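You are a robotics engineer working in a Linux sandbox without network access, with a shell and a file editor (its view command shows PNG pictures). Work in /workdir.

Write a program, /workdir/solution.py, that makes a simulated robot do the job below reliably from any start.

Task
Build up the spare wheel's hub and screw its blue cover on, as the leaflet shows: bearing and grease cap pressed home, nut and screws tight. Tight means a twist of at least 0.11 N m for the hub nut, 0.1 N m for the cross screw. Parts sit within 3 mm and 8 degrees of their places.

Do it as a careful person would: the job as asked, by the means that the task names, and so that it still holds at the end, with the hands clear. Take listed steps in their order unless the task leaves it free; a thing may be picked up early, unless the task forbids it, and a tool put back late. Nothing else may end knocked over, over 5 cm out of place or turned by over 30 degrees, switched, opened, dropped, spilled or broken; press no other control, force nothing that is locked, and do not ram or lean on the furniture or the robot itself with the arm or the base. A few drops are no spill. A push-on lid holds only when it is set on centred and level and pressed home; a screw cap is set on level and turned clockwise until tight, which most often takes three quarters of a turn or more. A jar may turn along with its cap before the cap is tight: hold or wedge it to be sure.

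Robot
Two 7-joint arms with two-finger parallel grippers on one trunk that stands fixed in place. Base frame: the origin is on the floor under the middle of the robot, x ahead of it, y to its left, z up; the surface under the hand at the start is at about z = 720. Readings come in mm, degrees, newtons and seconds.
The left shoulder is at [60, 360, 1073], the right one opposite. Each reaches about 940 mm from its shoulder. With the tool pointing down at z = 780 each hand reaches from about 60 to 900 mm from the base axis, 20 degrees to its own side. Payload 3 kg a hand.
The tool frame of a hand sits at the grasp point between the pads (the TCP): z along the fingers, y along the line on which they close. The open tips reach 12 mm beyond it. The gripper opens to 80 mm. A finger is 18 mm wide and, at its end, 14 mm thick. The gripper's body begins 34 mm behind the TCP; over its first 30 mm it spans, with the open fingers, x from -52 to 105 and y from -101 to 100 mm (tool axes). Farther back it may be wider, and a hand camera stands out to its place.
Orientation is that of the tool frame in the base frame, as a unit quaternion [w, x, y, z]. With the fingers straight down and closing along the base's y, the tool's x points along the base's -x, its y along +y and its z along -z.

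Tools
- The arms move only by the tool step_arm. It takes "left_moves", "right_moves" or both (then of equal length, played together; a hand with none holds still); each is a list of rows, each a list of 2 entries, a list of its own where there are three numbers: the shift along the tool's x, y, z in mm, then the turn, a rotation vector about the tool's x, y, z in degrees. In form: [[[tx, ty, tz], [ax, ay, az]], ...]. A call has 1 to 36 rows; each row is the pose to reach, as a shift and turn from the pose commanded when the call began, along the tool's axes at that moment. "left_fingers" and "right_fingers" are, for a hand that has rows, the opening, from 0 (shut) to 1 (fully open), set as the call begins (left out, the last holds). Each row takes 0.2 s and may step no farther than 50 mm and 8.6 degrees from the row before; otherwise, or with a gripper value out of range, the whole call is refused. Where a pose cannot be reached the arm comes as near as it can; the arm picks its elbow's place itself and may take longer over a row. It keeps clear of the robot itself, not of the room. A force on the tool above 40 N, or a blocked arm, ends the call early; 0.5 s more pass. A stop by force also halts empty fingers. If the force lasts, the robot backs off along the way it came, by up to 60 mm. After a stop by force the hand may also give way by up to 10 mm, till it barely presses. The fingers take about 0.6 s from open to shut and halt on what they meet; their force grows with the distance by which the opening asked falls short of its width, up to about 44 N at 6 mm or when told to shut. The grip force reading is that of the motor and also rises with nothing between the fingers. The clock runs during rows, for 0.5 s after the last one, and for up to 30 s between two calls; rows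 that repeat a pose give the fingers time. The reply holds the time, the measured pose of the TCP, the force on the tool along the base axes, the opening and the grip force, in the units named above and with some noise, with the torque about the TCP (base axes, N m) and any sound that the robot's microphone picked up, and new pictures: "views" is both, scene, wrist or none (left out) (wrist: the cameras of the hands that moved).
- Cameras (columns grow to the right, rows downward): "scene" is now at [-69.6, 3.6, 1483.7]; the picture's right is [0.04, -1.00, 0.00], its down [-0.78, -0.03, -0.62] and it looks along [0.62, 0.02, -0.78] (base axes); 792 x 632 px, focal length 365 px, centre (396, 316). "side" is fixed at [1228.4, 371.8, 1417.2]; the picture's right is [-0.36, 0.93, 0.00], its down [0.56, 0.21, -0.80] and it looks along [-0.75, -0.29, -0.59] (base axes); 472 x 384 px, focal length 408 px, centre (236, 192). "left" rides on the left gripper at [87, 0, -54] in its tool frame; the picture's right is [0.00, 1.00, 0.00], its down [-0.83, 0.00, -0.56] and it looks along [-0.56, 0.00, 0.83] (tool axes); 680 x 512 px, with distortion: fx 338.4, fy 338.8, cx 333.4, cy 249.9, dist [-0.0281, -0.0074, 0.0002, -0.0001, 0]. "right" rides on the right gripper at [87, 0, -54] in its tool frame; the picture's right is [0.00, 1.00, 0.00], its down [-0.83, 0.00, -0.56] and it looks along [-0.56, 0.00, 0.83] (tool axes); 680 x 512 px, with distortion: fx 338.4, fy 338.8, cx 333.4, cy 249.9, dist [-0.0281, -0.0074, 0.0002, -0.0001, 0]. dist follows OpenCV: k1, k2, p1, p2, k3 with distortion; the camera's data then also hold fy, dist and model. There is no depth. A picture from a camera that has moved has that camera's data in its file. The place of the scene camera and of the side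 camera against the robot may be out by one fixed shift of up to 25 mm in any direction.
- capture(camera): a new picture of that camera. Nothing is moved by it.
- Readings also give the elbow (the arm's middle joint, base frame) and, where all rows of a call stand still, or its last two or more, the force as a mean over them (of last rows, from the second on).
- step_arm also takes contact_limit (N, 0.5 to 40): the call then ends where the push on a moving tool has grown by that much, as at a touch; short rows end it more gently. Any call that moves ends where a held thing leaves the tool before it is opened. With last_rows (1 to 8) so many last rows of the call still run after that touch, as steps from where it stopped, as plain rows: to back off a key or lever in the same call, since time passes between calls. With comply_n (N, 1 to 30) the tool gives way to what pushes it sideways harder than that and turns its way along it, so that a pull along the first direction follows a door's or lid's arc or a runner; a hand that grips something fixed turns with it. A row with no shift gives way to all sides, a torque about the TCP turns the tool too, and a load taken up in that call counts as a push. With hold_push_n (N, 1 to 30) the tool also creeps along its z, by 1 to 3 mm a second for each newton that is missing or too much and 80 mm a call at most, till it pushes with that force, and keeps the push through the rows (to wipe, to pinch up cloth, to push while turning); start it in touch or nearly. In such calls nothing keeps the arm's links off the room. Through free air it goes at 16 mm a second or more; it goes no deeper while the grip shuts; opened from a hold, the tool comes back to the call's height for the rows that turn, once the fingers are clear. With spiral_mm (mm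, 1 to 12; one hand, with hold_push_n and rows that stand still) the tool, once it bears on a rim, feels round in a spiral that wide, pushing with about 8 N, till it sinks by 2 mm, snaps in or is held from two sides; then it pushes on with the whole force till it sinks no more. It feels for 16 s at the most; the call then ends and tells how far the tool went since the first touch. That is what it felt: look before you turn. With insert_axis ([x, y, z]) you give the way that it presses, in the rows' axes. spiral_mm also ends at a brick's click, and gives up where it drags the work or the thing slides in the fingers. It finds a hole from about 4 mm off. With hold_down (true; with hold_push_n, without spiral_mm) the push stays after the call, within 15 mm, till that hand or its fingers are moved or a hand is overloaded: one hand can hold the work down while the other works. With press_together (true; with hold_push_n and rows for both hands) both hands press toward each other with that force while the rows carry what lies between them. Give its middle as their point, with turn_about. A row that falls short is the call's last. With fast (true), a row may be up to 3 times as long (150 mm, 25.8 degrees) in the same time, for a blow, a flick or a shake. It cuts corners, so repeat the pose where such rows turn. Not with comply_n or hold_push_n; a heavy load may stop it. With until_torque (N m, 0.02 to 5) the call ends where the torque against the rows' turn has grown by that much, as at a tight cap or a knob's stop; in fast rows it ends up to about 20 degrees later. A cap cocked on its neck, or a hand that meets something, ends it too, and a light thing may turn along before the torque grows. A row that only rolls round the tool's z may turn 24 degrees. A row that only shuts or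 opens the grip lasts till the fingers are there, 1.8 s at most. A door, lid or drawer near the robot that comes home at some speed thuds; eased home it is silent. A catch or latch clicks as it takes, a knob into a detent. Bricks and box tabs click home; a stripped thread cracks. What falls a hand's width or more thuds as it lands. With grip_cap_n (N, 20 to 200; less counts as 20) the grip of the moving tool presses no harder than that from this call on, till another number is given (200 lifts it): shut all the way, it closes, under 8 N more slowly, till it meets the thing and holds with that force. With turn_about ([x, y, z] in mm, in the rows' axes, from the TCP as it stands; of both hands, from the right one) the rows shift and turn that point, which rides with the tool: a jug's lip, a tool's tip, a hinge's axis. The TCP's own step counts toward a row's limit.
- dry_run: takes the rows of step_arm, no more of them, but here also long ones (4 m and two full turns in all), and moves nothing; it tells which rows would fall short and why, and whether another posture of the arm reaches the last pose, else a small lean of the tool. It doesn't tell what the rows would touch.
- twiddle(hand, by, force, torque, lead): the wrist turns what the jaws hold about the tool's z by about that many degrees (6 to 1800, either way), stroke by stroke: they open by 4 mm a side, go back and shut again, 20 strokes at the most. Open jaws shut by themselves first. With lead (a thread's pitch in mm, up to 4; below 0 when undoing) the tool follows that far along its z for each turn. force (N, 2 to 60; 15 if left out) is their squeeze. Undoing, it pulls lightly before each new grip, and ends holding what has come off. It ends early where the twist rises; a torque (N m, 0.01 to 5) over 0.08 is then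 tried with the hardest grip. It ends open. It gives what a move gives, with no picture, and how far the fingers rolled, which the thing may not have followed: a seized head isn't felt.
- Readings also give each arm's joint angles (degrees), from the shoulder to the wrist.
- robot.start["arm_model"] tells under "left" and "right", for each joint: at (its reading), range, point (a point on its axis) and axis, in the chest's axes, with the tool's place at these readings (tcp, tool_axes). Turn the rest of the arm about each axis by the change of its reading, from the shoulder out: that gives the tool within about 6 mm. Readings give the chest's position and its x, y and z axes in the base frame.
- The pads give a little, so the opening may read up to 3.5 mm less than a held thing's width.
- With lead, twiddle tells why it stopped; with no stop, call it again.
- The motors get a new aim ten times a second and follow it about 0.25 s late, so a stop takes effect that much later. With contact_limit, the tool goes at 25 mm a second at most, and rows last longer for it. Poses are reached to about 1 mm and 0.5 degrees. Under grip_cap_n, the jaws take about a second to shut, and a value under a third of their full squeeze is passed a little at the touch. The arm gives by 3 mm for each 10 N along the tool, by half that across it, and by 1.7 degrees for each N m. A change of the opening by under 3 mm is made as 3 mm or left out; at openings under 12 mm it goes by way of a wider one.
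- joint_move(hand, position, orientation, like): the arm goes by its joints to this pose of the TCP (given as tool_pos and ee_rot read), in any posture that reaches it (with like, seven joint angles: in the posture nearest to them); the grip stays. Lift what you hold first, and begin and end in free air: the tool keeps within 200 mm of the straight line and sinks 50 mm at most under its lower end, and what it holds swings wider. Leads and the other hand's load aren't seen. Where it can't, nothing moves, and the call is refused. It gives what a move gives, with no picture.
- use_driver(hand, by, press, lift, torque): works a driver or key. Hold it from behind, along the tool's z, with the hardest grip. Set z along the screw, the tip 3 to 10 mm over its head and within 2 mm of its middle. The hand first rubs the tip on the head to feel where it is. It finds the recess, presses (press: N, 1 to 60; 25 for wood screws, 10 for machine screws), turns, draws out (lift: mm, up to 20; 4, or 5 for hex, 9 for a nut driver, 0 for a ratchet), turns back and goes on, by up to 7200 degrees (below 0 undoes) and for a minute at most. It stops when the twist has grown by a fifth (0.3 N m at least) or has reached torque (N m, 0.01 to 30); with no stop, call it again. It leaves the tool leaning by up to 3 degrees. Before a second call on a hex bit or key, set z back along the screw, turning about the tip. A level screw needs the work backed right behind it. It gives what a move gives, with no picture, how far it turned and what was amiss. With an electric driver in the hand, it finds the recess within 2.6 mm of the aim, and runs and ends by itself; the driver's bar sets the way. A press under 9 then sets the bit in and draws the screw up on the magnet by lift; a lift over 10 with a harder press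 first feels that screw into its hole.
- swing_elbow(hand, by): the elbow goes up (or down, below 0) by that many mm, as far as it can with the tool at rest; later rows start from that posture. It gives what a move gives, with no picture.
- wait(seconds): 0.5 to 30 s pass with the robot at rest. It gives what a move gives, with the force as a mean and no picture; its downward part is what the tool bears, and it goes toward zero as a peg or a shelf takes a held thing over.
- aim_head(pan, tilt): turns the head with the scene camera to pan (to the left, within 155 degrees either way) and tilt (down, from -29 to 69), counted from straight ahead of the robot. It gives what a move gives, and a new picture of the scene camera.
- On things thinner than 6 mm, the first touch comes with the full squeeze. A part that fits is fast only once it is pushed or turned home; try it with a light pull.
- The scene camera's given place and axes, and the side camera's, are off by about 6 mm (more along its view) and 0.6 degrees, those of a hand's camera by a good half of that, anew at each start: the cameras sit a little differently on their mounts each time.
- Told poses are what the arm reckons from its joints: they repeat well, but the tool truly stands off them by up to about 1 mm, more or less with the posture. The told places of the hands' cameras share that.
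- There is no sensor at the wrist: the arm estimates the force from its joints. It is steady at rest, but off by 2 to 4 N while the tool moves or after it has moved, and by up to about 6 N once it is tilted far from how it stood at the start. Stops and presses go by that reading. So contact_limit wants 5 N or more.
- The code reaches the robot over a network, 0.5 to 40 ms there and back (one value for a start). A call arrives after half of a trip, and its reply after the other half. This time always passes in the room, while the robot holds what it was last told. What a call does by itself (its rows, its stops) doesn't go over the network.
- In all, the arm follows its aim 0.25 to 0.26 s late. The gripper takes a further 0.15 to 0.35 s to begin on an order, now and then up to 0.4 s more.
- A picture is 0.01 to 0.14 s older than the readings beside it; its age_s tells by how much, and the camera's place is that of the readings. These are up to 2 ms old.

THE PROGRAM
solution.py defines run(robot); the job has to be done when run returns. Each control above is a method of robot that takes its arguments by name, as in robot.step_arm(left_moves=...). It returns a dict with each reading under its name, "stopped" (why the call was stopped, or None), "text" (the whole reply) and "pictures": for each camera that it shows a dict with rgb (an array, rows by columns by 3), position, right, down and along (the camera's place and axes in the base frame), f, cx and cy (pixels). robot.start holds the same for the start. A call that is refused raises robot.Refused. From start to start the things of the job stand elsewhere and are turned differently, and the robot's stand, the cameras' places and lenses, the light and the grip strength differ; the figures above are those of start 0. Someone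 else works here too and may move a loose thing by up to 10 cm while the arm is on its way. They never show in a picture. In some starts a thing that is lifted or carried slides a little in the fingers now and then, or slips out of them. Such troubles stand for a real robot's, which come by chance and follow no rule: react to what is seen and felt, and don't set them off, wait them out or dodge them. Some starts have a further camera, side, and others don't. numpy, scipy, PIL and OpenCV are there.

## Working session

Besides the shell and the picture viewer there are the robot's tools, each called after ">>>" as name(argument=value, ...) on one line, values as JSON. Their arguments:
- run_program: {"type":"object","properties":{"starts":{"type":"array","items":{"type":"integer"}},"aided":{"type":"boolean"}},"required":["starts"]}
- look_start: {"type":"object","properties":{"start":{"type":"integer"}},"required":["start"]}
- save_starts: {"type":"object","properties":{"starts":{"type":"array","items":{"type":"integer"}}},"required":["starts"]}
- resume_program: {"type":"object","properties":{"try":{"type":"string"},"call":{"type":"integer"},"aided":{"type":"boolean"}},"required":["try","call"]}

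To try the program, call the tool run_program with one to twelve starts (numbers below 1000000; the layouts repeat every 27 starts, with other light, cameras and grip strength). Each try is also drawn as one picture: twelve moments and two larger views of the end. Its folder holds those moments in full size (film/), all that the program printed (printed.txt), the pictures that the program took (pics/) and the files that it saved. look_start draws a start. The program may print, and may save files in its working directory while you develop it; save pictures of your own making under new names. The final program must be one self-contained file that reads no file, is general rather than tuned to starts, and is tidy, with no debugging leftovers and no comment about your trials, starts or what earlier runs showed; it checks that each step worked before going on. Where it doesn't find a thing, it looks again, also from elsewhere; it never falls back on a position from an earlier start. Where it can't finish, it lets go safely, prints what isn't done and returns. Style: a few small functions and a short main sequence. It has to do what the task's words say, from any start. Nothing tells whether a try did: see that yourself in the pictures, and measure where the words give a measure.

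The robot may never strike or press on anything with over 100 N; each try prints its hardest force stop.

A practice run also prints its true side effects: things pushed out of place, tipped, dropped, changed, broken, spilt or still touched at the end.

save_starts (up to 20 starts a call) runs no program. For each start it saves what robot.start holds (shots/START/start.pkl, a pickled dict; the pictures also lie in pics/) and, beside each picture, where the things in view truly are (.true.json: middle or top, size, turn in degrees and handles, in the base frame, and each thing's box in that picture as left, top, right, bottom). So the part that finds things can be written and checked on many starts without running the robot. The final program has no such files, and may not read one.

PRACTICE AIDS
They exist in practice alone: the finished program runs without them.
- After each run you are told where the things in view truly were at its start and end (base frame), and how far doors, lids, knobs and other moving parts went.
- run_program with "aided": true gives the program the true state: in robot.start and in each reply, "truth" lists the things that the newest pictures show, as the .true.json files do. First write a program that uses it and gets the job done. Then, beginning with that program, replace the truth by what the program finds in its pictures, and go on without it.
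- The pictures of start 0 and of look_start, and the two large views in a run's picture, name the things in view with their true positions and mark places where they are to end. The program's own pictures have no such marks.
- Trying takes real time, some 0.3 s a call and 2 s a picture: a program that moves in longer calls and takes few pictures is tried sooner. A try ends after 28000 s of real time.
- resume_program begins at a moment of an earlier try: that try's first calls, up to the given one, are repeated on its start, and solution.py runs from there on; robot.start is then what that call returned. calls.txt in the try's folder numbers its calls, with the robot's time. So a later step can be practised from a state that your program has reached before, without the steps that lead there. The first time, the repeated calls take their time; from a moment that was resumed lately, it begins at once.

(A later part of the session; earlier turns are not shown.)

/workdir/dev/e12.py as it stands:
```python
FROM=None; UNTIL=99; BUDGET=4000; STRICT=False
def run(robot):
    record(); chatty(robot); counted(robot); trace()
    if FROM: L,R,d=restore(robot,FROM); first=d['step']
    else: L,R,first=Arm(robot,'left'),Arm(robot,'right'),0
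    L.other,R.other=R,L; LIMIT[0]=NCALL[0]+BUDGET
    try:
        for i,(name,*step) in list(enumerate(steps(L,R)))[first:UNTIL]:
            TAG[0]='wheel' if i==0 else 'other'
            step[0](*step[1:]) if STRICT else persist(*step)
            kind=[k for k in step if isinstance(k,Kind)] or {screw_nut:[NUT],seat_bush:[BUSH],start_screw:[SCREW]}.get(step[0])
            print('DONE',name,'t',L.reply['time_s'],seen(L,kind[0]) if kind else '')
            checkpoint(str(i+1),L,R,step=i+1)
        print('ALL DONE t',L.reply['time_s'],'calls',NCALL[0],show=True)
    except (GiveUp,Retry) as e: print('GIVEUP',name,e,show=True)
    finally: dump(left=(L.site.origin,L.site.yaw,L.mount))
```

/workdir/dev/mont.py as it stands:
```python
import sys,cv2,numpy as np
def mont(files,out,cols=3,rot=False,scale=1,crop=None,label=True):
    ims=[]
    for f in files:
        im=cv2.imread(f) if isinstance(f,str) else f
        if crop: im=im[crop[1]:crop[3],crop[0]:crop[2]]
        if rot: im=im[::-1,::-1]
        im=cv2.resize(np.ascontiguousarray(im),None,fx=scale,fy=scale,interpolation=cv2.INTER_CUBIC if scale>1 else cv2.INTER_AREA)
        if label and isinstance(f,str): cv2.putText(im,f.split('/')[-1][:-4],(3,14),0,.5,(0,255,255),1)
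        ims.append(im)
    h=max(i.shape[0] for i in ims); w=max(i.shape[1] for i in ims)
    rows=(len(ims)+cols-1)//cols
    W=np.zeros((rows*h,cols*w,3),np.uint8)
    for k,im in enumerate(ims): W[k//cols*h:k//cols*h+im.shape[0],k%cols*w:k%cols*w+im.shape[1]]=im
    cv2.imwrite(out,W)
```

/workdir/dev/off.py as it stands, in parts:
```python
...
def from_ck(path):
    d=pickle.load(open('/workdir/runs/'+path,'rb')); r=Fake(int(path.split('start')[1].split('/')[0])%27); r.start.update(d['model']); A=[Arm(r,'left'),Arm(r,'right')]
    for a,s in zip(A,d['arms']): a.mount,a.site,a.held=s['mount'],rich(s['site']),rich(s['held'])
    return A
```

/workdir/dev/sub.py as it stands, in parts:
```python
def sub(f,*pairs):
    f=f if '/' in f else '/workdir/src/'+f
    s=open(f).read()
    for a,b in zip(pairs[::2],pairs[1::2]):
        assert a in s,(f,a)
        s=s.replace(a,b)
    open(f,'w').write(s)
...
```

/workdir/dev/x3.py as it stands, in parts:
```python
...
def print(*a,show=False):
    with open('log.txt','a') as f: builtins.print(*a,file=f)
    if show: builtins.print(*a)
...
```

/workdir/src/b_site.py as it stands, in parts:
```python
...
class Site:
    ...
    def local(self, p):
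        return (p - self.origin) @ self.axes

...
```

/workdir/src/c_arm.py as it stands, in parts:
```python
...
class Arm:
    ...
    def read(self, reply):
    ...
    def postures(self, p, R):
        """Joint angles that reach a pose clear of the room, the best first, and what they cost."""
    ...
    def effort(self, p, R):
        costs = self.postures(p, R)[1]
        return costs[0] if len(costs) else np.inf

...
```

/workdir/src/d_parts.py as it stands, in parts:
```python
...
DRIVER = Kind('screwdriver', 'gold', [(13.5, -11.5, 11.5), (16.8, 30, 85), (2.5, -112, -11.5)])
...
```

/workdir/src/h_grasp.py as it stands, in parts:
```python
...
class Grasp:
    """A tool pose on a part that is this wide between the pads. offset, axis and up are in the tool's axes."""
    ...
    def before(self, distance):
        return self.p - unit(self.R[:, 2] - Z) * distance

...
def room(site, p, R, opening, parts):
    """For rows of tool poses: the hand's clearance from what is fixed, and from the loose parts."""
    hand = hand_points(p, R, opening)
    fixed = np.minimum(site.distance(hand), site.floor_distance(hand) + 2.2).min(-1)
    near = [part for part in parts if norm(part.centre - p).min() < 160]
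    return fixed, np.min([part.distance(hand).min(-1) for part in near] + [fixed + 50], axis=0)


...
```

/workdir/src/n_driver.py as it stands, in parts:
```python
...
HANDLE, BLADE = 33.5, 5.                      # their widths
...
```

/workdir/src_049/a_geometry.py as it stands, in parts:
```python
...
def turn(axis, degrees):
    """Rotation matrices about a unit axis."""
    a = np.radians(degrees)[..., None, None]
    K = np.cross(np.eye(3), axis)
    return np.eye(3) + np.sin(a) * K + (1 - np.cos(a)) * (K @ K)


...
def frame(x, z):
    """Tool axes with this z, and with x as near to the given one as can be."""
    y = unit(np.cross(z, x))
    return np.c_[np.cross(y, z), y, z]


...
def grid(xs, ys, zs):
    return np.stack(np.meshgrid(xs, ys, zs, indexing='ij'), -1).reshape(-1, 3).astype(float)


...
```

```bash
cd /workdir; cat src/n_driver.py src/o_rake.py src/y_main.py; cat dev/q7.py dev/tr.sh dev/lg.sh
```

```text
# ---------------------------------------------------------------- the screwdriver

MEETING = np.array([560., 40., 1060.])        # where its collar is when one hand holds it for the other
HANDLE, BLADE = 33.5, 5.                      # their widths


def reach_in(arm, p, R, width):
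    """Comes along the tool's z and grips the screwdriver, which the other hand holds."""
    arm.release(width + 25)
    arm.go(p - 70 * R[:, 2], R)
    arm.move(p - 30 * R[:, 2], R)
    arm.settle(p - 30 * R[:, 2], R)
    if not arm.feel(p, step=4, force=8) or norm(arm.p - p) < 3:
        arm.settle(p, R)
        arm.grip()
        st(arm, 'reach in')
        if .6 * width < arm.opening < width + 3:
            arm.held = Grasp(Part(DRIVER, MEETING), arm.p, arm.R, width)
            arm.held.flat = Y @ arm.R
            return draw_back(arm.other)
    draw_back(arm)
    raise Retry(f'the {arm.side} hand missed the screwdriver')


def draw_back(arm):
    arm.release(arm.opening + 25)
    arm.move(arm.p - 70 * arm.R[:, 2], step=20)


def change_grip(left, height, R):
    """The right hand holds the screwdriver upright by its blade while the left grips it anew, this far above its collar."""
    right, grasp, slant = left.other, left.held, turn(X, 45.) @ frame(-Z, -Y)
    if grasp:
        upright = frame(Y, Z) @ frame(grasp.flat, grasp.axis).T
        left.go(MEETING - upright @ grasp.offset, upright)
        reach_in(right, MEETING - 32 * Z, frame(-Z, Y), BLADE)
    left.site.parts.append(Part(DRIVER, MEETING))
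    try:
        left.go(MEETING + 60 * Z - 140 * slant[:, 2], slant)
        reach_in(left, MEETING + height * Z, R, HANDLE)
    finally:
        left.site.parts.pop()
    park(right)


def driver_grasp(arm, part):
    """A grasp across the handle of the screwdriver as it lies."""
    site = arm.site
    others = [other for other in site.parts if other is not part]
    options = []
    for along, roll, _ in grid((50, 35, 0), (0, 8, 15, -8, -15), (0,)):
        R = frame(-part.axis, -Z) @ turn(X, roll)
        grasp = Grasp(part, part.centre + along * part.axis - R[:, 2] * (1 + abs(roll) * .39), R, HANDLE)
        if min(room(site, grasp.p, R, grasp.opening, others)) > 3:
            effort = arm.effort(grasp.p, R) + arm.effort(grasp.before(50), R)
            options.append((effort + abs(roll) / 15 + (50 - along) / 15, len(options), grasp, along, roll))
    if not options or not np.isfinite(min(options)[0]):
        raise GiveUp('the screwdriver is out of reach')
    print('  driver grasp', min(options)[3:], min(options)[0])
    return min(options)[2]


def take_driver(arm):
    """Brings the screwdriver into the left hand, held from behind, unless it is there."""
    site = arm.site
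    if not (arm.held or arm.other.held):
        grasp = driver_grasp(arm, parts_of(arm, DRIVER)[0])
        take(arm, grasp)
        arm.held.flat, site.driver_home = -Z, site.driver_home or grasp
        st(arm, 'driver')
    if not arm.held or arm.held.axis[2] > -.9:
        change_grip(arm, 67, frame(-X, -Z))


def lay_driver_back(arm):
    """Puts the screwdriver where it lay, unless it is there."""
    site, home = arm.site, arm.site.driver_home
    if not home:
        return
    take_driver(arm)
    if arm.p[2] < 1050:
        arm.go(arm.p + 60 * Z, arm.R)
    change_grip(arm, -home.offset @ home.axis, frame(-Z, -Y))
    lower(arm, (home.p, home.R), 12, 20)
    st(arm, 'laid')
    let_go(arm)
    site.parts.append(home.part)
    site.driver_home = None


def tip_of(arm):
    return arm.held.offset + BLADE_TIP * arm.held.axis


def set_tip(arm, tip):
    arm.held.axis = -unit(tip)
    arm.held.offset = tip - BLADE_TIP * arm.held.axis


def find_tip(view, p, R, guess, reach):
    """The blade's tip in the tool's axes, by the four sides of its black end, and how clear the faintest is."""
    offsets = guess + grid(*[np.arange(-reach, reach, .2)] * 2, (0,))
    sides = ((grid((-2.5, -1.7, -.9), (-3,), (0,)), -Y), (grid((-2.5, -1.7, -.9), (3,), (0,)), Y),
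             (grid((0,), (-2, -1.2, 1.2, 2), (0,)), X), (grid((-2.7,), (-1, 0, 1), (0,)), -X))

    def light(points):
        return sample(view.log.mean(2), view.project(p + (offsets[:, None] + points) @ R.T)).mean(1)
    steps = np.array([light(side + .7 * out) - light(side - .7 * out) for side, out in sides])
    best = (np.sign(steps) * np.sqrt(np.abs(steps))).sum(0).argmax()
    return offsets[best], steps[:, best].min()


def aim_driver(arm, post, height):
    """Measures a screw's head and the driver's tip, and brings the tip over the head. Returns both."""
    head, tip, R = arm.site.at(*post, FLANGE + height), tip_of(arm), facing(40)
    arm.go(head + 15 * Z + 18 * unit(arm.site.at(0, 0, head[2]) - head) - R @ tip, R)
    view = arm.look()
    head, share = find_round(view, head - 2.5 * Z, 5.)
    head += 2.5 * Z
    found, clear = find_tip(view, arm.p, arm.R, tip, 7)
    print('  head', arm.site.local(head), share, 'tip', found, clear)
    if clear > 0:
        set_tip(arm, tip := found)
    arm.move(head + 7 * Z - R @ tip, R)
    arm.settle(head + 7 * Z - R @ tip, R, .4, lever=tip[2])
    return head, tip


def draw_out(arm, tip):
    """Lifts the driver out of a screw's head, turning it back while the twist wedges it there."""
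    top = arm.p[2] + 18
    for _ in range(8):
        if abs(arm.moment[2]) < .25 and not arm.feel(arm.p + (top - arm.p[2]) * Z, force=10):
            return
        arm.rows([[np.zeros(3), -2 * Z]] * 2, turn_about=tip.tolist())
        st(arm, '  back')
    raise GiveUp('the screwdriver is stuck in a screw')


def tighten(arm, post, height):
    """Drives a screw till the twist rises with the tip deep in its head."""
    take_driver(arm)
    for _ in range(5):
        head, tip = aim_driver(arm, post, height)
        arm.read(arm.robot.use_driver(hand=arm.side, by=2400, press=12, lift=4, torque=.35))
        depth = head[2] - (arm.p + arm.R @ tip)[2]
        st(arm, 'driven %.1f' % depth)
        tight = 'twist has grown' in str(arm.stopped) and depth > 2.5
        draw_out(arm, tip)
        print('  ', seen(arm, SCREW))
        if tight:
            return
    raise GiveUp('a screw does not get tight')


# ---------------------------------------------------------------- parts that the fingers cannot reach

LANE = WALL - 7.5                             # where the blade's tip runs in the gap between the board and the wall


def measure_tip(arm):
    """Finds the held driver's length by touching the board, and its tip in a picture."""
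    place, R, tip = free_places(arm.site)[0] * [1, 1, 0] + BOARD * Z, facing(0), tip_of(arm)
    arm.go(place + 25 * Z - R @ tip, R)
    arm.move(place + 6 * Z - R @ tip, R, step=10)
    if arm.feel(place - 6 * Z - R @ tip, step=1):
        st(arm, 'tip touch')
        tip[2] = arm.p[2] - BOARD + .3
    arm.move(arm.p + 12 * Z)
    found, clear = find_tip(arm.look(), arm.p, arm.R, tip, 7)
    print('  tip', found, clear)
    set_tip(arm, found if clear > 0 else tip)


def blade_points(tips, way):
    return tips[..., None, :] - np.r_[1.5:30:2, 30:100:5][:, None] * way[..., None, :]


def blade_clearance(site, parts, tips, way):
    """For rows of tip places and directions: how far the blade is from these parts and from all that is fixed."""
    blade = blade_points(tips, way)
    near = [site.distance(blade), site.floor_distance(blade)[..., 2:]] + [part.distance(blade) for part in parts]
    return np.min([distances.min(-1) for distances in near], axis=0) - 2.5


def gap_stroke(site, x):
    """Tip places and tool axes that sweep the gap from behind x, and on past the board's end."""
    blade = blade_points(site.at(x, LANE, TABLE + 1.5), site.axes @ tilted(132, 90))
    back = next(back for back in range(0, 900, 3) if all(
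        part.distance(blade - back * site.axes[:, 0]).min() > 6.5 for part in site.parts))
    stations = [(x - back, LANE, 90), (max(x - back, 150), LANE, 90), (BOARD_END + 10, LANE, 70),
                (BOARD_END + 18, LANE - 6, 65), (BOARD_END + 45, LANE - 12, 55)]
    return [(site.at(x, y, TABLE + 1.5), frame(Z, site.axes @ tilted(132, heading))) for x, y, heading in stations]


def openness(site, places, parts):
    """How much room a part has at these places; on the table the board counts as in its way."""
    near = [site.distance(places), box_distance(site.local(places), (-300, -500, 0), (BOARD_END, BOARD_SIDE, BOARD))]
    near[1] = np.where(places[:, 2] > BOARD, 99, 1.3 * near[1])
    return -np.log(sum(np.exp(-distances / 15) for distances in near + [part.distance(places) + 15 for part in parts]))


def poke_stroke(arm, part):
    """Tip places and tool axes that push a part a little way toward open ground; None if it cannot be done."""
    site = arm.site
    others = [other for other in site.parts + site.fittings if other is not part]
    heading, yaw, pitch = grid(np.arange(0, 360, 10), np.arange(-150, 61, 30), (0, -15, -28, -40)).T
    push, R = tilted(90 + 0 * heading, heading), facing(yaw, pitch)
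    way = R @ unit(tip_of(arm))
    middle = part.centre + way * ((site.ground(part.centre) + 1.5 - part.centre[2]) / way[:, 2])[:, None]
    behind = np.array([part.depth(direction) for direction in push]) + 5.5 - pitch / 15
    first, last = middle - push * behind[:, None], middle + push * 22
    clear = [blade_clearance(site, others + [part], first + up * Z, way) for up in (0, 10, 25)]
    clear += [blade_clearance(site, others, tips, way) for tips in (middle, last)]
    gain = openness(site, part.centre + 25 * push, others) - np.abs(pitch) / 150 - np.abs(yaw + 70) / 600
    for i in sorted(np.flatnonzero(np.min(clear, axis=0) > .8), key=lambda i: -gain[i])[:150]:
        if in_reach(arm, (first[i], last[i]), R[i]):
            return [(first[i], R[i]), (last[i], R[i])]


def hook_stroke(arm, part):
    """Tip places and tool axes that pull a ring by its bore from the edge of the gap onto the board."""
    first = part.centre * [1, 1, 0] + (BOARD + 1.5) * Z
    tips = first, first - 40 * arm.site.axes[:, 1]
    for R in (frame(tilted(90, heading), tilted(lean, 90)) for lean in (165, 155) for heading in (-90, -120, -60, 180, 0)):
        if in_reach(arm, tips, R):
            return [(tip, R) for tip in tips]


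def in_reach(arm, tips, R):
    hands = [tip - R @ tip_of(arm) for tip in (*tips, tips[0] + 45 * Z)]
    return all(min(room(arm.site, p, R, arm.opening, [])) > 8 and np.isfinite(arm.effort(p, R)) for p in hands)


def freeing_stroke(arm, part):
    x, y, _ = arm.site.local(part.centre)
    if x > BOARD_END + 4 or y < BOARD_SIDE - 4:
        return poke_stroke(arm, part)
    return hook_stroke(arm, part) if part.kind.bore > 5 and part.centre[2] > BOARD - 4 else gap_stroke(arm.site, x)


def stroke(arm, stations):
    """Sets the blade in at the first station and moves it through the others, till something resists."""
    (p, R), *rest = [(tip - R @ tip_of(arm), R) for tip, R in stations]
    arm.go(p + 45 * Z, R)
    arm.move(p + 15 * Z, R, step=15)
    arm.settle(p + 15 * Z, R, .5, lever=180)
    free = not arm.feel(p, force=7)
    for p, R in rest:
        free = free and arm.move(p, R, step=5, contact_limit=8)
        watch(arm)
    end = arm.p + arm.R @ tip_of(arm)
    arm.move(arm.p - 3 * unit(stations[1][0] - stations[0][0]) + 45 * Z, step=15)
    return end


def rake(arm, stations):
    """Makes a stroke and looks for the parts that it has moved."""
    site = arm.site
    end = stroke(arm, stations)
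    tips = np.concatenate([np.linspace(a, b, 60) for (a, _), (b, _) in zip(stations, stations[1:])])
    site.parts = [part for part in site.parts if part.distance(tips).min() > 14]
    look_for(arm, {**site.missing(), DRIVER: 0}, end)


def rake_out(arm, kind):
    """Pushes the parts that no grasp reaches into the open with the screwdriver's blade."""
    site, swept = arm.site, False
    kinds = [kind] if site.unfitted[CAP] else [BUSH, SCREW]
    take_driver(arm)
    measure_tip(arm)
    for _ in range(20):
        stuck = sorted((part for part in stuck_parts(arm) if part.kind in kinds), key=lambda part: -part.centre[0])
        stations = next(filter(None, (freeing_stroke(arm, part) for part in stuck)), None)
        print('RAKE', [(part.kind.name, site.local(part.centre).round(), round(part.tilt)) for part in stuck])
        if not stations and not swept and any(site.missing()[kind] for kind in kinds):
            stations, swept = gap_stroke(site, -115), True
        if not stations:
            break
        rake(arm, stations)
    lay_driver_back(arm)


# ---------------------------------------------------------------- the job

def measure_wheel(left):
    right = left.other
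    pictures = left.robot.start['pictures']
    centre, _ = max((find_wheel(View(pictures[name])) for name in ('scene', 'left', 'right')), key=lambda found: found[1])
    centre[2] = DISC
    learn_site(right, centre.copy())
    park(right)
    leaflet = find_leaflet(View(left.robot.capture(camera='scene')['pictures']['scene']))
    learn_site(left, centre.copy())
    left.site.leaflet = right.site.leaflet = leaflet
    print('  leaflet', leaflet)


def recover(arm):
    """Gets the hand clear, and empty of all but the screwdriver, after a step went wrong."""
    arm.other.hold()
    if not arm.held:
        arm.release(min(arm.opening + 8, 80))
    if arm.p[2] < FLANGE + 60:
        arm.move(arm.p + 40 * Z, step=15)
    if arm.held and arm.held.part.kind not in (DRIVER, COVER):
        set_down(arm)
    elif arm.lost and not (arm.held or arm.other.held):
        part, arm.lost = arm.lost, None
        look_for(arm, {part.kind: 1}, part.centre)


def persist(step, arm, *details):
    """Does a step, and does it again if it goes wrong."""
    for attempt in range(8):
        try:
            if attempt:
                recover(arm)
            return step(arm, *details)
        except Retry as trouble:
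            print(f'{trouble}: trying again')
    raise GiveUp('it went wrong too often')


def steps(left, right):
    return [('measure the wheel', measure_wheel, left),
            ('press the bearing in', press_on, left, BEARING, 16),
            ('put the spacer on', slide_on, left, SPACER),
            ('put the dust seal on', slide_on, left, SEAL),
            ('put the washer on', slide_on, left, WASHER),
            ('tighten the hub nut', screw_nut, left),
            ('press the grease cap on', press_on, left, CAP, 20),
            *[(f'seat bush {i + 1}', seat_bush, left, post) for i, post in enumerate(POSTS)],
            ('fit the cover', fit_cover, right),
            *[(f'put screw {i + 1} in', start_screw, left, post) for i, post in enumerate(POSTS)],
            *[(f'drive screw {i + 1}', tighten, left, post, 9.) for i, post in enumerate(POSTS)],
            *[(f'tighten screw {i + 1}', tighten, left, post, 4.) for i, post in enumerate(POSTS)],
            ('lay the screwdriver back', lay_driver_back, left),
            ('draw the hand back', park, left)]
exec(open('/workdir/dev/off.py').read())
for k in (0,19,7,3,20):
    L,R=from_ck(f'050_start{k}/ck_2.pkl'); S=L.site; S.fittings=[]
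    part=[p for p in S.parts if p.kind is DRIVER][0]; g=driver_grasp(L,part)
    print(k,S.origin,L.postures(g.p,g.R)[0][0],L.postures(g.before(50),g.R)[0][0])
    flat=-Z; up=frame(Y,Z)@frame(flat,g.axis).T; print('   meet',L.postures(MEETING-up@g.offset,up)[0][0])
#!/bin/bash
# tr.sh run starts... : troubles only
r=$1; shift
for k in "$@"; do echo "== $k"; grep -E "trying again|GIVEUP|^DONE|ALL DONE" runs/${r}_start$k/log.txt | sed -E 's/: trying again//; s/^DONE (.*) t ([0-9]+).*/[\1 \2]/; s/(press|put|seat|tighten|measure|fit) (the )?//; s/ (on|in) ([0-9]+)\]/ \2]/' | uniq -c | sed -E 's/^ +1 //; s/^ +//' | tr '\n' ';' | sed -E 's/(\[[^]]*\];)+(\[[^]]*\];)/\2/g'; echo; done
#!/bin/bash
# lg.sh run width starts... : the logs without the routine lines
r=$1; w=$2; shift; shift
for k in "$@"; do echo "== $k"; grep -v -E "^CHECK|leaflet|survey|DONE wheel" runs/${r}_start$k/log.txt | sed -E 's/ F \[[^]]*\] M \[[^]]*\]//; s/ +/ /g' | cut -c1-$w | uniq -c | sed -E 's/^ +1 //; s/^ +//'; done
```

```bash
cd /workdir; cat dev/off.py; cat > dev/q8.py <<'EOF'
exec(open('/workdir/dev/off.py').read())
for k in (0,1,6):
    L,R=from_ck(f'050_start{k}/ck_2.pkl'); S=L.site; S.fittings=[]
    part=[p for p in S.parts if p.kind is DRIVER][0]
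    print(k,S.origin,S.local(part.centre),part.axis)
    others=[o for o in S.parts if o is not part]
    for along, roll, _ in grid((50, 35, 20, 0), (0, 8, 15, 22, -8), (0,)):
      for sgn in (1,-1):
        Rm = frame(-sgn*part.axis, -Z) @ turn(X, sgn*roll)
        g = Grasp(part, part.centre + along * part.axis - Rm[:, 2] * (1 + abs(roll) * .39), Rm, HANDLE)
        q,c=L.postures(g.p,Rm)
        if k==0: print(along,roll,sgn,np.round(room(S,g.p,Rm,g.opening,others),1),q[0].round() if len(q) else None,c[:1].round(1),round(L.effort(g.before(50),Rm),1))
EOF
python dev/q8.py
```

```text
import pickle,time,glob,sys
for f in sorted(glob.glob('/workdir/src/[a-y]*.py')): exec(compile(open(f).read(),f,'exec'))
np.set_printoptions(suppress=True,precision=1,linewidth=200)
class Fake:
    def __init__(s,k): s.start=pickle.load(open(f'/workdir/shots/{k}/start.pkl','rb'))
def arms(k,c):
    r=Fake(k); L=Arm(r,'left'); R=Arm(r,'right'); S=L.site=R.site=Site(np.r_[c[:2],DISC]); return L,R,S

def load(path):
    d=pickle.load(open(path,'rb'))
    for l in d['log']: l['pic']['rgb']=cv2.imdecode(l['pic']['rgb'],1)
    return d
def views(d,tag,side='left',mount=None): return [View(l['pic'],l['mount'] if mount is None else mount,l['opening']) for l in d['log'] if l['tag']==tag and l['side']==side]
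def truths(d):
    out=[]
    for l in d['log']:
        for t in l['truth'] or []:
            if not any(o['name']==t['name'] and norm(np.subtract(o['centre'],t['centre']))<6 for o in out): out.append(t)
    return out
def draw(v,P,s=2,col=(0,255,0),im=None):
    if im is None: im=cv2.resize(v.picture['rgb'][:,:,::-1],None,fx=s,fy=s,interpolation=cv2.INTER_CUBIC)
    for p in (P if np.iscomplexobj(P) else v.project(P)).ravel(): cv2.circle(im,(int(round((p.real+.5)*s-.5)),int(round((p.imag+.5)*s-.5))),0 if s<4 else 1,col,-1)
    return im
sys.path.insert(0,'/workdir/dev')
from mont import mont
_x=open('/workdir/dev/x3.py').read(); exec(_x[_x.index('def rich'):_x.index('def checkpoint')]); exec(_x[_x.index('KINDS='):_x.index('def chatty')])
def from_ck(path):
    d=pickle.load(open('/workdir/runs/'+path,'rb')); r=Fake(int(path.split('start')[1].split('/')[0])%27); r.start.update(d['model']); A=[Arm(r,'left'),Arm(r,'right')]
    for a,s in zip(A,d['arms']): a.mount,a.site,a.held=s['mount'],rich(s['site']),rich(s['held'])
    return A
0 [437.6  64.9   0.1] [-99.3 311.7 744.2] [-0.  -1.   0.1]
50.0 0.0 1 [ 6.2 28.5] [  51.   23.  -23.  160.   95.    9. -156.] [2.7] 4.5
50.0 0.0 -1 [-29.  21.] [ 51.  23. -23. 160.  95.   9.  24.] [2.7] 4.5
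50.0 8.0 1 [ 4.4 18.7] [  37.   17.  -17.  164.   50.   10. -120.] [1.7] 4.2
50.0 8.0 -1 [-28.5  18.7] [ 37.  17. -17. 164.  50.  10.  60.] [1.7] 4.3
50.0 15.0 1 [ 2.9 10.7] [  9.  14.  -1. 164.   8.  16. -90.] [1.2] 1.2
50.0 15.0 -1 [-29.   10.7] [  9.  14.  -1. 164.   8.  16.  90.] [1.2] 1.2
50.0 22.0 1 [1.5 3.9] [  7.  15.  -0. 160.   5.  27. -89.] [0.9] 0.5
50.0 22.0 -1 [-30.3   3.9] [  7.  15.  -0. 160.   5.  27.  91.] [0.9] 0.5
50.0 -8.0 1 [ 4.4 44.3] [  59.   25.  -31.  158.  126.   10. -185.] [3.5] 5.3
50.0 -8.0 -1 [-24.3  25.7] [ 59.  25. -31. 158. 126.  10.  -5.] [3.5] 5.3
35.0 0.0 1 [ 5.3 27.2] [  55.   24.  -29.  160.   96.   12. -160.] [2.6] 4.5
35.0 0.0 -1 [-17.2  27.2] [ 55.  24. -29. 160.  96.  12.  20.] [2.6] 4.5
35.0 8.0 1 [ 3.6 16.7] [  37.   18.  -19.  164.   53.   10. -125.] [1.7] 4.4
35.0 8.0 -1 [-20.3  16.7] [ 37.  18. -19. 164.  53.  10.  55.] [1.7] 4.4
35.0 15.0 1 [2.1 9.2] [  5.  15.  -1. 164.   4.  16. -90.] [1.] 1.2
35.0 15.0 -1 [-22.9   9.2] [  5.  15.  -1. 164.   4.  16.  90.] [1.1] 1.2
35.0 22.0 1 [0.7 0.1] [  3.  15.   1. 160.   2.  27. -89.] [0.6] 0.6
35.0 22.0 -1 [-25.3   0.1] [  3.  15.   1. 160.   2.  27.  91.] [0.6] 0.6
35.0 -8.0 1 [ 3.6 42.9] [  54.   24.  -30.  158.  127.   10. -190.] [3.6] 5.2
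35.0 -8.0 -1 [-13.9  36.1] [ 54.  24. -30. 158. 127.  10. -10.] [3.5] 5.2
20.0 0.0 1 [ 4.5 26.5] [  44.   23.  -23.  160.   96.    9. -164.] [2.7] 4.4
20.0 0.0 -1 [-9.6 26.5] [ 44.  23. -23. 160.  96.   9.  16.] [2.7] 4.4
20.0 8.0 1 [ 2.7 16.3] [  35.   18.  -20.  164.   53.   10. -128.] [1.7] 4.3
20.0 8.0 -1 [-10.4  16.3] [ 35.  18. -20. 164.  53.  10.  52.] [1.7] 4.3
20.0 15.0 1 [1.3 8.4] [  1.  15.  -1. 164.   1.  16. -90.] [1.] 1.3
20.0 15.0 -1 [-11.3   8.4] [  1.  15.  -1. 164.   1.  16.  90.] [1.] 1.3
20.0 22.0 1 [-0.1  0.2] [  2.  16.  -1. 160.   1.  27. -90.] [0.5] 0.6
20.0 22.0 -1 [-13.5   0.2] [  2.  16.  -1. 160.   1.  27.  90.] [0.5] 0.6
20.0 -8.0 1 [ 2.7 37.5] [  56.   25.  -34.  158.  125.   13. -190.] [3.8] 5.2
20.0 -8.0 -1 [-3.4 37.5] [ 49.  24. -29. 157. 127.  10. -14.] [3.4] 5.2
0.0 0.0 1 [ 3.4 26.8] [  39.   23.  -22.  159.   97.    9. -168.] [2.7] 4.2
0.0 0.0 -1 [ 3.4 26.8] [ 39.  23. -22. 159.  97.   9.  12.] [2.7] 4.2
0.0 8.0 1 [ 1.6 18.8] [  33.   19.  -21.  164.   54.   10. -132.] [1.7] 4.1
0.0 8.0 -1 [ 0.8 18.8] [ 33.  19. -21. 164.  54.  10.  48.] [1.7] 4.1
0.0 15.0 1 [ 0.2 12. ] [ -6.  15.   1. 164.  -6.  16. -89.] [1.] 1.2
0.0 15.0 -1 [-2.3 12. ] [ -6.  15.   1. 164.  -6.  16.  91.] [1.] 1.2
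0.0 22.0 1 [-1.2  9.6] [ -4.  16.   0. 160.  -3.  27. -90.] [0.5] 0.6
0.0 22.0 -1 [-5.7  9.6] [ -4.  16.   0. 160.  -3.  27.  90.] [0.5] 0.6
0.0 -8.0 1 [ 1.6 26.7] [  53.   26.  -35.  159.  124.   14. -192.] [4.] 5.1
0.0 -8.0 -1 [ 1.6 26.7] [ 42.  24. -26. 157. 128.  10. -20.] [3.4] 5.1
1 [437.3  64.7   0.1] [-99.7 311.3 744.2] [-0.  -1.   0.1]
6 [437.8  65.4   0. ] [-99.9 311.2 744.3] [-0.  -1.   0.1]
```

```bash
cd /workdir; python - <<'EOF'
exec(open('/workdir/dev/sub.py').read())
sub('n_driver',"(1 + abs(roll) * .39)","(1 + abs(roll) * .43)","others)) > 3:","others)) > 2.4:")
EOF
cat dev/sub.py; python dev/q7.py; sed -i 's/BUDGET=4000/BUDGET=1700/' dev/e12.py; dev/mk.sh dev/x3.py dev/e12.py; cat src/e_view.py src/f_wheel.py
```

```text
def sub(f,*pairs):
    f=f if '/' in f else '/workdir/src/'+f
    s=open(f).read()
    for a,b in zip(pairs[::2],pairs[1::2]):
        assert a in s,(f,a)
        s=s.replace(a,b)
    open(f,'w').write(s)
def cut(f,a,b,new):
    "replace from a up to (not including) b; b None = to the end"
    f=f if '/' in f else '/workdir/src/'+f
    s=open(f).read(); i=s.index(a); j=len(s) if b is None else s.index(b,i+1)
    open(f,'w').write(s[:i]+new+s[j:])
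  driver grasp (np.float64(50.0), np.float64(8.0)) 6.488662083489218
0 [437.6  64.9   0.1] [  36.6   17.4  -16.7  164.5   50.3   10.  -120.5] [ 79.2   4.5 -66.9 170.   20.1  17.1 -98. ]
   meet [  15.4    5.3   -0.9  127.2   97.6   77.3 -132.5]
  driver grasp (np.float64(50.0), np.float64(15.0)) 3.5278111273795796
19 [437.1 114.9   0.1] [ -3.3  14.3  -0.3 164.5  -3.3  16.2 -90.5] [  3.6   2.4  -6.6 165.8  -1.2  26.7 -92. ]
   meet [  70.     9.2  -58.   127.6  101.5   83.8 -131. ]
  driver grasp (np.float64(50.0), np.float64(15.0)) 2.6366517413709625
7 [437.6 214.5  -0. ] [-23.   15.8  -0.5 160.7 -19.1  18.2 -95. ] [ -17.     4.7   -4.1  162.3  -11.2   27.5 -101. ]
   meet [ -39.     8.8   55.3  127.3   93.2   71.3 -132.5]
  driver grasp (np.float64(50.0), np.float64(15.0)) 1.6985598369610944
3 [486.4 115.6  -0.1] [ -3.5  17.5   0.5 156.2  -2.5  21.3 -90.5] [  0.5   7.7  -3.  157.1  -0.4  30.2 -92. ]
   meet [  70.4    9.2  -58.4  127.7  101.5   83.9 -131. ]
  driver grasp (np.float64(50.0), np.float64(8.0)) 0.7067537366884113
20 [538.3  65.7  -0. ] [  5.   21.    0.1 151.6   2.3  15.4 -87.5] [  6.5  11.4  -1.4 153.2   2.4  23.4 -87.5]
   meet [  26.5    5.4  -12.4  127.3   98.3   78.4 -132.5]
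2011 solution.py


# ---------------------------------------------------------------- pictures

def sample(image, px):
    """Values of an image at pixels, which are complex numbers: column + i row."""
    flat = np.ascontiguousarray(px, np.complex64).reshape(-1)
    padded = np.resize(flat, (len(flat) // 1024 + 1, 1024))
    values = cv2.remap(image, padded.view(np.float32).reshape(-1, 1024, 2), None, cv2.INTER_LINEAR)
    return values.reshape(-1, *image.shape[2:])[:len(flat)].reshape(px.shape + image.shape[2:])


def blurred(image, sigma):
    return cv2.GaussianBlur(image, (0, 0), sigma)


class View:
    """A picture and the camera that took it. mount is the camera's error: a shift and a turn in its own axes."""

    def __init__(self, picture, mount=np.zeros(6), opening=None):
        self.picture, self.maps, self.board = picture, {}, None
        self.log = blurred(np.log(picture['rgb'].astype(np.float32) + 12), .7)
        self.told = Rot.from_matrix(np.array([picture['right'], picture['down'], picture['along']])).as_matrix()
        self.free = np.ones(self.log.shape[:2], np.uint8)
        self.remount(mount)
        for side in (1, -1) if opening is not None else ():
            finger = (np.r_[FINGER, FINGER[-12:] - 18 * Z] + opening / 2 * Y) * [1, side, 1]
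            self.hide(picture['position'] + (finger - CAMERA) @ np.c_[Y, np.cross(SIGHT, Y), SIGHT] @ self.told)

    def remount(self, mount):
        self.eye = self.picture['position'] + mount[:3] @ self.told
        self.axes = Rot.from_rotvec(mount[3:], degrees=True).as_matrix() @ self.told

    def project(self, points):
        q, camera = (points - self.eye) @ self.axes.T, self.picture
        u = (q[..., 0] + 1j * q[..., 1]) / np.maximum(q[..., 2], 1)
        r2, k = np.minimum(u.real ** 2 + u.imag ** 2, 3), camera.get('dist', (0, 0))
        u = u * (1 + r2 * (k[0] + r2 * k[1]))
        return u.real * camera['f'] + camera['cx'] + 1j * (u.imag * camera.get('fy', camera['f']) + camera['cy'])

    def hide(self, points, margin=7):
        px = self.project(points)
        hull = cv2.convexHull(np.c_[px.real, px.imag].clip(-3000, 3000).astype(np.int32))
        cv2.fillConvexPoly(self.free, hull, 0)
        cv2.polylines(self.free, [hull], True, 0, 2 * margin)

    def without(self, parts):
        view = copy.copy(self)
        view.free = self.free.copy()
        for part in parts:
            view.hide(part.skin(), 2)
        return view

    def blueness(self):
        """The same view, with edges only where blue ends."""
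        view = copy.copy(self)
        view.maps, view.log = {}, .6 * (self.log[..., 2:] - self.log[..., :1]).repeat(3, 2)
        return view

    def shows(self, points):
        return sample(self.free, self.project(points))

    def lookup(self, key, make, px):
        """Values at pixels of a map that runs from about -1 to 1. It is made when first needed, and kept in bytes."""
        if key not in self.maps:
            self.maps[key] = (make() * 100 + 128.5).clip(0, 255).astype(np.uint8)
        return (sample(self.maps[key], px) - np.float32(128)) / 100

    def edge_field(self, blur):
        """At each pixel, the doubled direction across the edge there, of length 1 for a clear edge."""
        gx, gy = (cv2.Sobel(self.log, -1, *order, scale=1 / 8) for order in ((1, 0), (0, 1)))
        xx, xy, yy = (cv2.transform(product, np.ones((1, 3))) for product in (gx * gx, gx * gy, gy * gy))
        field = np.dstack([xx - yy, 2 * xy]) / (xx + yy + .07 ** 2)[..., None]
        if self.board is not None:
            field *= 1 - np.minimum(blurred(np.abs(cv2.Laplacian(self.board, cv2.CV_32F)), 2) * 3, 1)[..., None]
        return blurred(field, blur)

    def agreement(self, px, tangents, blur):
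        """From -1 to 1: how well the picture's edges run along these tangents."""
        field, double = self.lookup(blur, lambda: self.edge_field(blur), px), tangents * tangents
        return -(field[..., 0] * double.real + field[..., 1] * double.imag) / (np.abs(double) + 1e-9) * sample(self.free, px)

    def nearest_edges(self, points, tangents, reach):
        """For points on a curve: the nearest edge across it, the normal there, and a weight."""
        px = self.project(points)
        along = self.project(points + .1 * tangents) - px
        along /= np.abs(along) + 1e-12
        steps = np.arange(-reach - 1, reach + 1.01, .5)
        line = px[:, None] + 1j * along[:, None] * steps
        profile = sum(sample(self.log, line + along[:, None] * shift) for shift in (-1.2, 0, 1.2)) / 3
        slope, steps = norm(profile[:, 2:] - profile[:, :-2]), steps[2:-2]
        before, here, after = slope[:, :-2], slope[:, 1:-1], slope[:, 2:]
        peak = (here >= before) & (here >= after)
        best = np.arange(len(px)), (np.sqrt(here) * peak * np.exp(-.5 * (steps / reach) ** 2)).argmax(1)
        a, b, c = before[best], here[best], after[best]
        shift = steps[best[1]] + .25 * np.clip((a - c) / (a - 2 * b + c - 1e-9), -2, 2)
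        inside = sample(self.free, line).min(1) > .99
        return px + 1j * along * shift, 1j * along, np.clip(b / .15, 0, 1) * peak[best] * inside


def circle(centre, radius, count, axis=Z):
    """Points on a circle and its tangents there."""
    u, v = across(axis)
    a = np.arange(count)[:, None] * 2 * np.pi / count
    return centre + radius * (u * np.cos(a) + v * np.sin(a)), v * np.cos(a) - u * np.sin(a)


def segment(first, last, count):
    return np.linspace(first, last, count), np.tile(unit(last - first), (count, 1))


def joined(curves):
    return tuple(np.concatenate(column) for column in zip(*curves))


def fit(views, model, start, spread, reaches):
    """Lays the curves model(x, view) on the pictures' edges. Returns x and the share of them that found one."""
    x, spread = np.array(start, float), np.array(spread, float)
    for reach in reaches:
        edges, normals, weights = joined([view.nearest_edges(*model(x, view), reach) for view in views])

        def misses(y):
            px = np.concatenate([view.project(model(y, view)[0]) for view in views])
            return ((px - edges) * normals.conj()).real
        miss = misses(x)
        slopes = np.stack([(misses(x + d) - miss) / 1e-3 for d in np.eye(len(x)) * 1e-3], 1)
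        change = np.zeros(len(x))
        for _ in range(6):
            w = weights / (1 + ((miss + slopes @ change) / (.2 * reach)) ** 2)
            change = np.linalg.solve(slopes.T @ (slopes * w[:, None]) + np.diag(spread ** -2),
                                     -slopes.T @ (w * miss) - (x - start) / spread ** 2)
        x = x + change
    shown = sum(view.shows(model(x, view)[0]).sum() for view in views)
    return x, ((np.abs(misses(x)) < .8) & (weights > .3)).sum() / (shown + 10)


def best_shift(view, curves, shifts, blur):
    """The shift that lays the curves best on the picture's edges, and how well."""
    points, tangents = curves
    px = view.project(points + shifts[:, None])
    scores = view.agreement(px, view.project(points + tangents + shifts[:, None]) - px, blur).mean(1)
    return shifts[scores.argmax()], scores.max()


# ---------------------------------------------------------------- finding the wheel

RINGS = ((75.8, 0.), (123.8, 31.), (138.9, 44.7))     # radius and height of the wheel's sharp circles


def wheel_rings(centre, count=90):
    return joined([circle(centre + height * Z, radius, count) for radius, height in RINGS])


def find_wheel(view):
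    """The middle of the wheel's floor in one picture, and how well it matches."""
    rings = wheel_rings(np.zeros(3), 24)
    centre, _ = best_shift(view, rings, grid(np.arange(300, 760, 4), np.arange(-120, 360, 4), (DISC,)), 1.5)
    return best_shift(view, wheel_rings(np.zeros(3)), centre + grid(*[np.arange(-6, 7)] * 2, (-4, 0, 4)), 1)


def wheel_model(x, view):
    """x: the camera's mount, the middle of the wheel's floor and its turn."""
    view.remount(x[:6])
    holes = [circle(x[6:9] + turn(Z, x[9]) @ [*post, 31.3], 2.9, 12) for post in POSTS]
    return joined([wheel_rings(x[6:9])] + holes)


def calibrate(views, centre):
    """The camera's mount, the wheel's middle and turn from pictures of the bare wheel, and how well they fit."""
    x = np.r_[np.zeros(6), centre, 0]
    spread = np.array([3, 3, 4, .4, .4, .4, 5, 5, .1, .05])
    x, _ = fit(views, lambda y, view: tuple(part[:90] for part in wheel_model(y, view)), x, spread, (12, 12, 8))
    return fit(views, wheel_model, x, spread, (5, 4, 3, 2, 2))


def learn_site(arm, centre):
    """Looks at the bare wheel from four sides, to learn where it stands and how the hand's camera sits."""
    side = 1 if arm.side == 'left' else -1
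    for attempt in range(3):
        arm.site, views = Site(centre), []
        for distance, yaw, pitch in ((270, 0, -25), (200, 30, -10), (200, -70, -15), (200, -140, 0)):
            choices = [facing(side * (yaw + 12 * attempt + change), pitch) for change in (0, 25, -25)]
            view = arm.look_at(centre + 12 * Z, distance, choices)
            if view and not views:
                centre[:2] = find_wheel(view)[0][:2]
            views += [view] if view else []
        if len(views) > 2:
            x, share = calibrate(views, centre)
            if share > .6:
                arm.mount, arm.site = x[:6], Site(x[6:9], x[9])
                return
    raise GiveUp('the wheel could not be measured')


def find_leaflet(view):
    """The y and the yaw of the leaflet, seen from the wheel: it is lighter than what lies round it."""
    behind, y, yaw = grid((0, 15, 30), np.arange(-170., 120, 4), np.arange(-14., 15, 2)).T
    feet = find_wheel(view)[0] - DISC * Z + leaflet_foot(y, yaw) + behind[:, None] * X
    axes = turn(Z, yaw) @ turn(Y, LEAFLET_LEAN)

    def light(grow):
        corners = np.array([(0, -215 - grow, 60), (0, -215 - grow, 309 + grow)])
        corners = np.r_[corners, corners[::-1] * [1, -1, 1]]
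        rim = np.concatenate([np.linspace(a, b, 16) for a, b in zip(corners, corners[1:])])
        return sample(view.log.mean(2), view.project(feet[:, None] + rim @ axes.swapaxes(1, 2)))
    contrast = np.clip(light(-6) - light(6), -.2, .6).mean(1)
    best = contrast.argmax()
    return y[best], yaw[best], 225. if contrast[best] > .2 else 330.Traceback (most recent call last):
  File "<stdin>", line 2, in <module>
  File "<string>", line 3, in sub
FileNotFoundError: [Errno 2] No such file or directory: '/workdir/src/n_driver'
```

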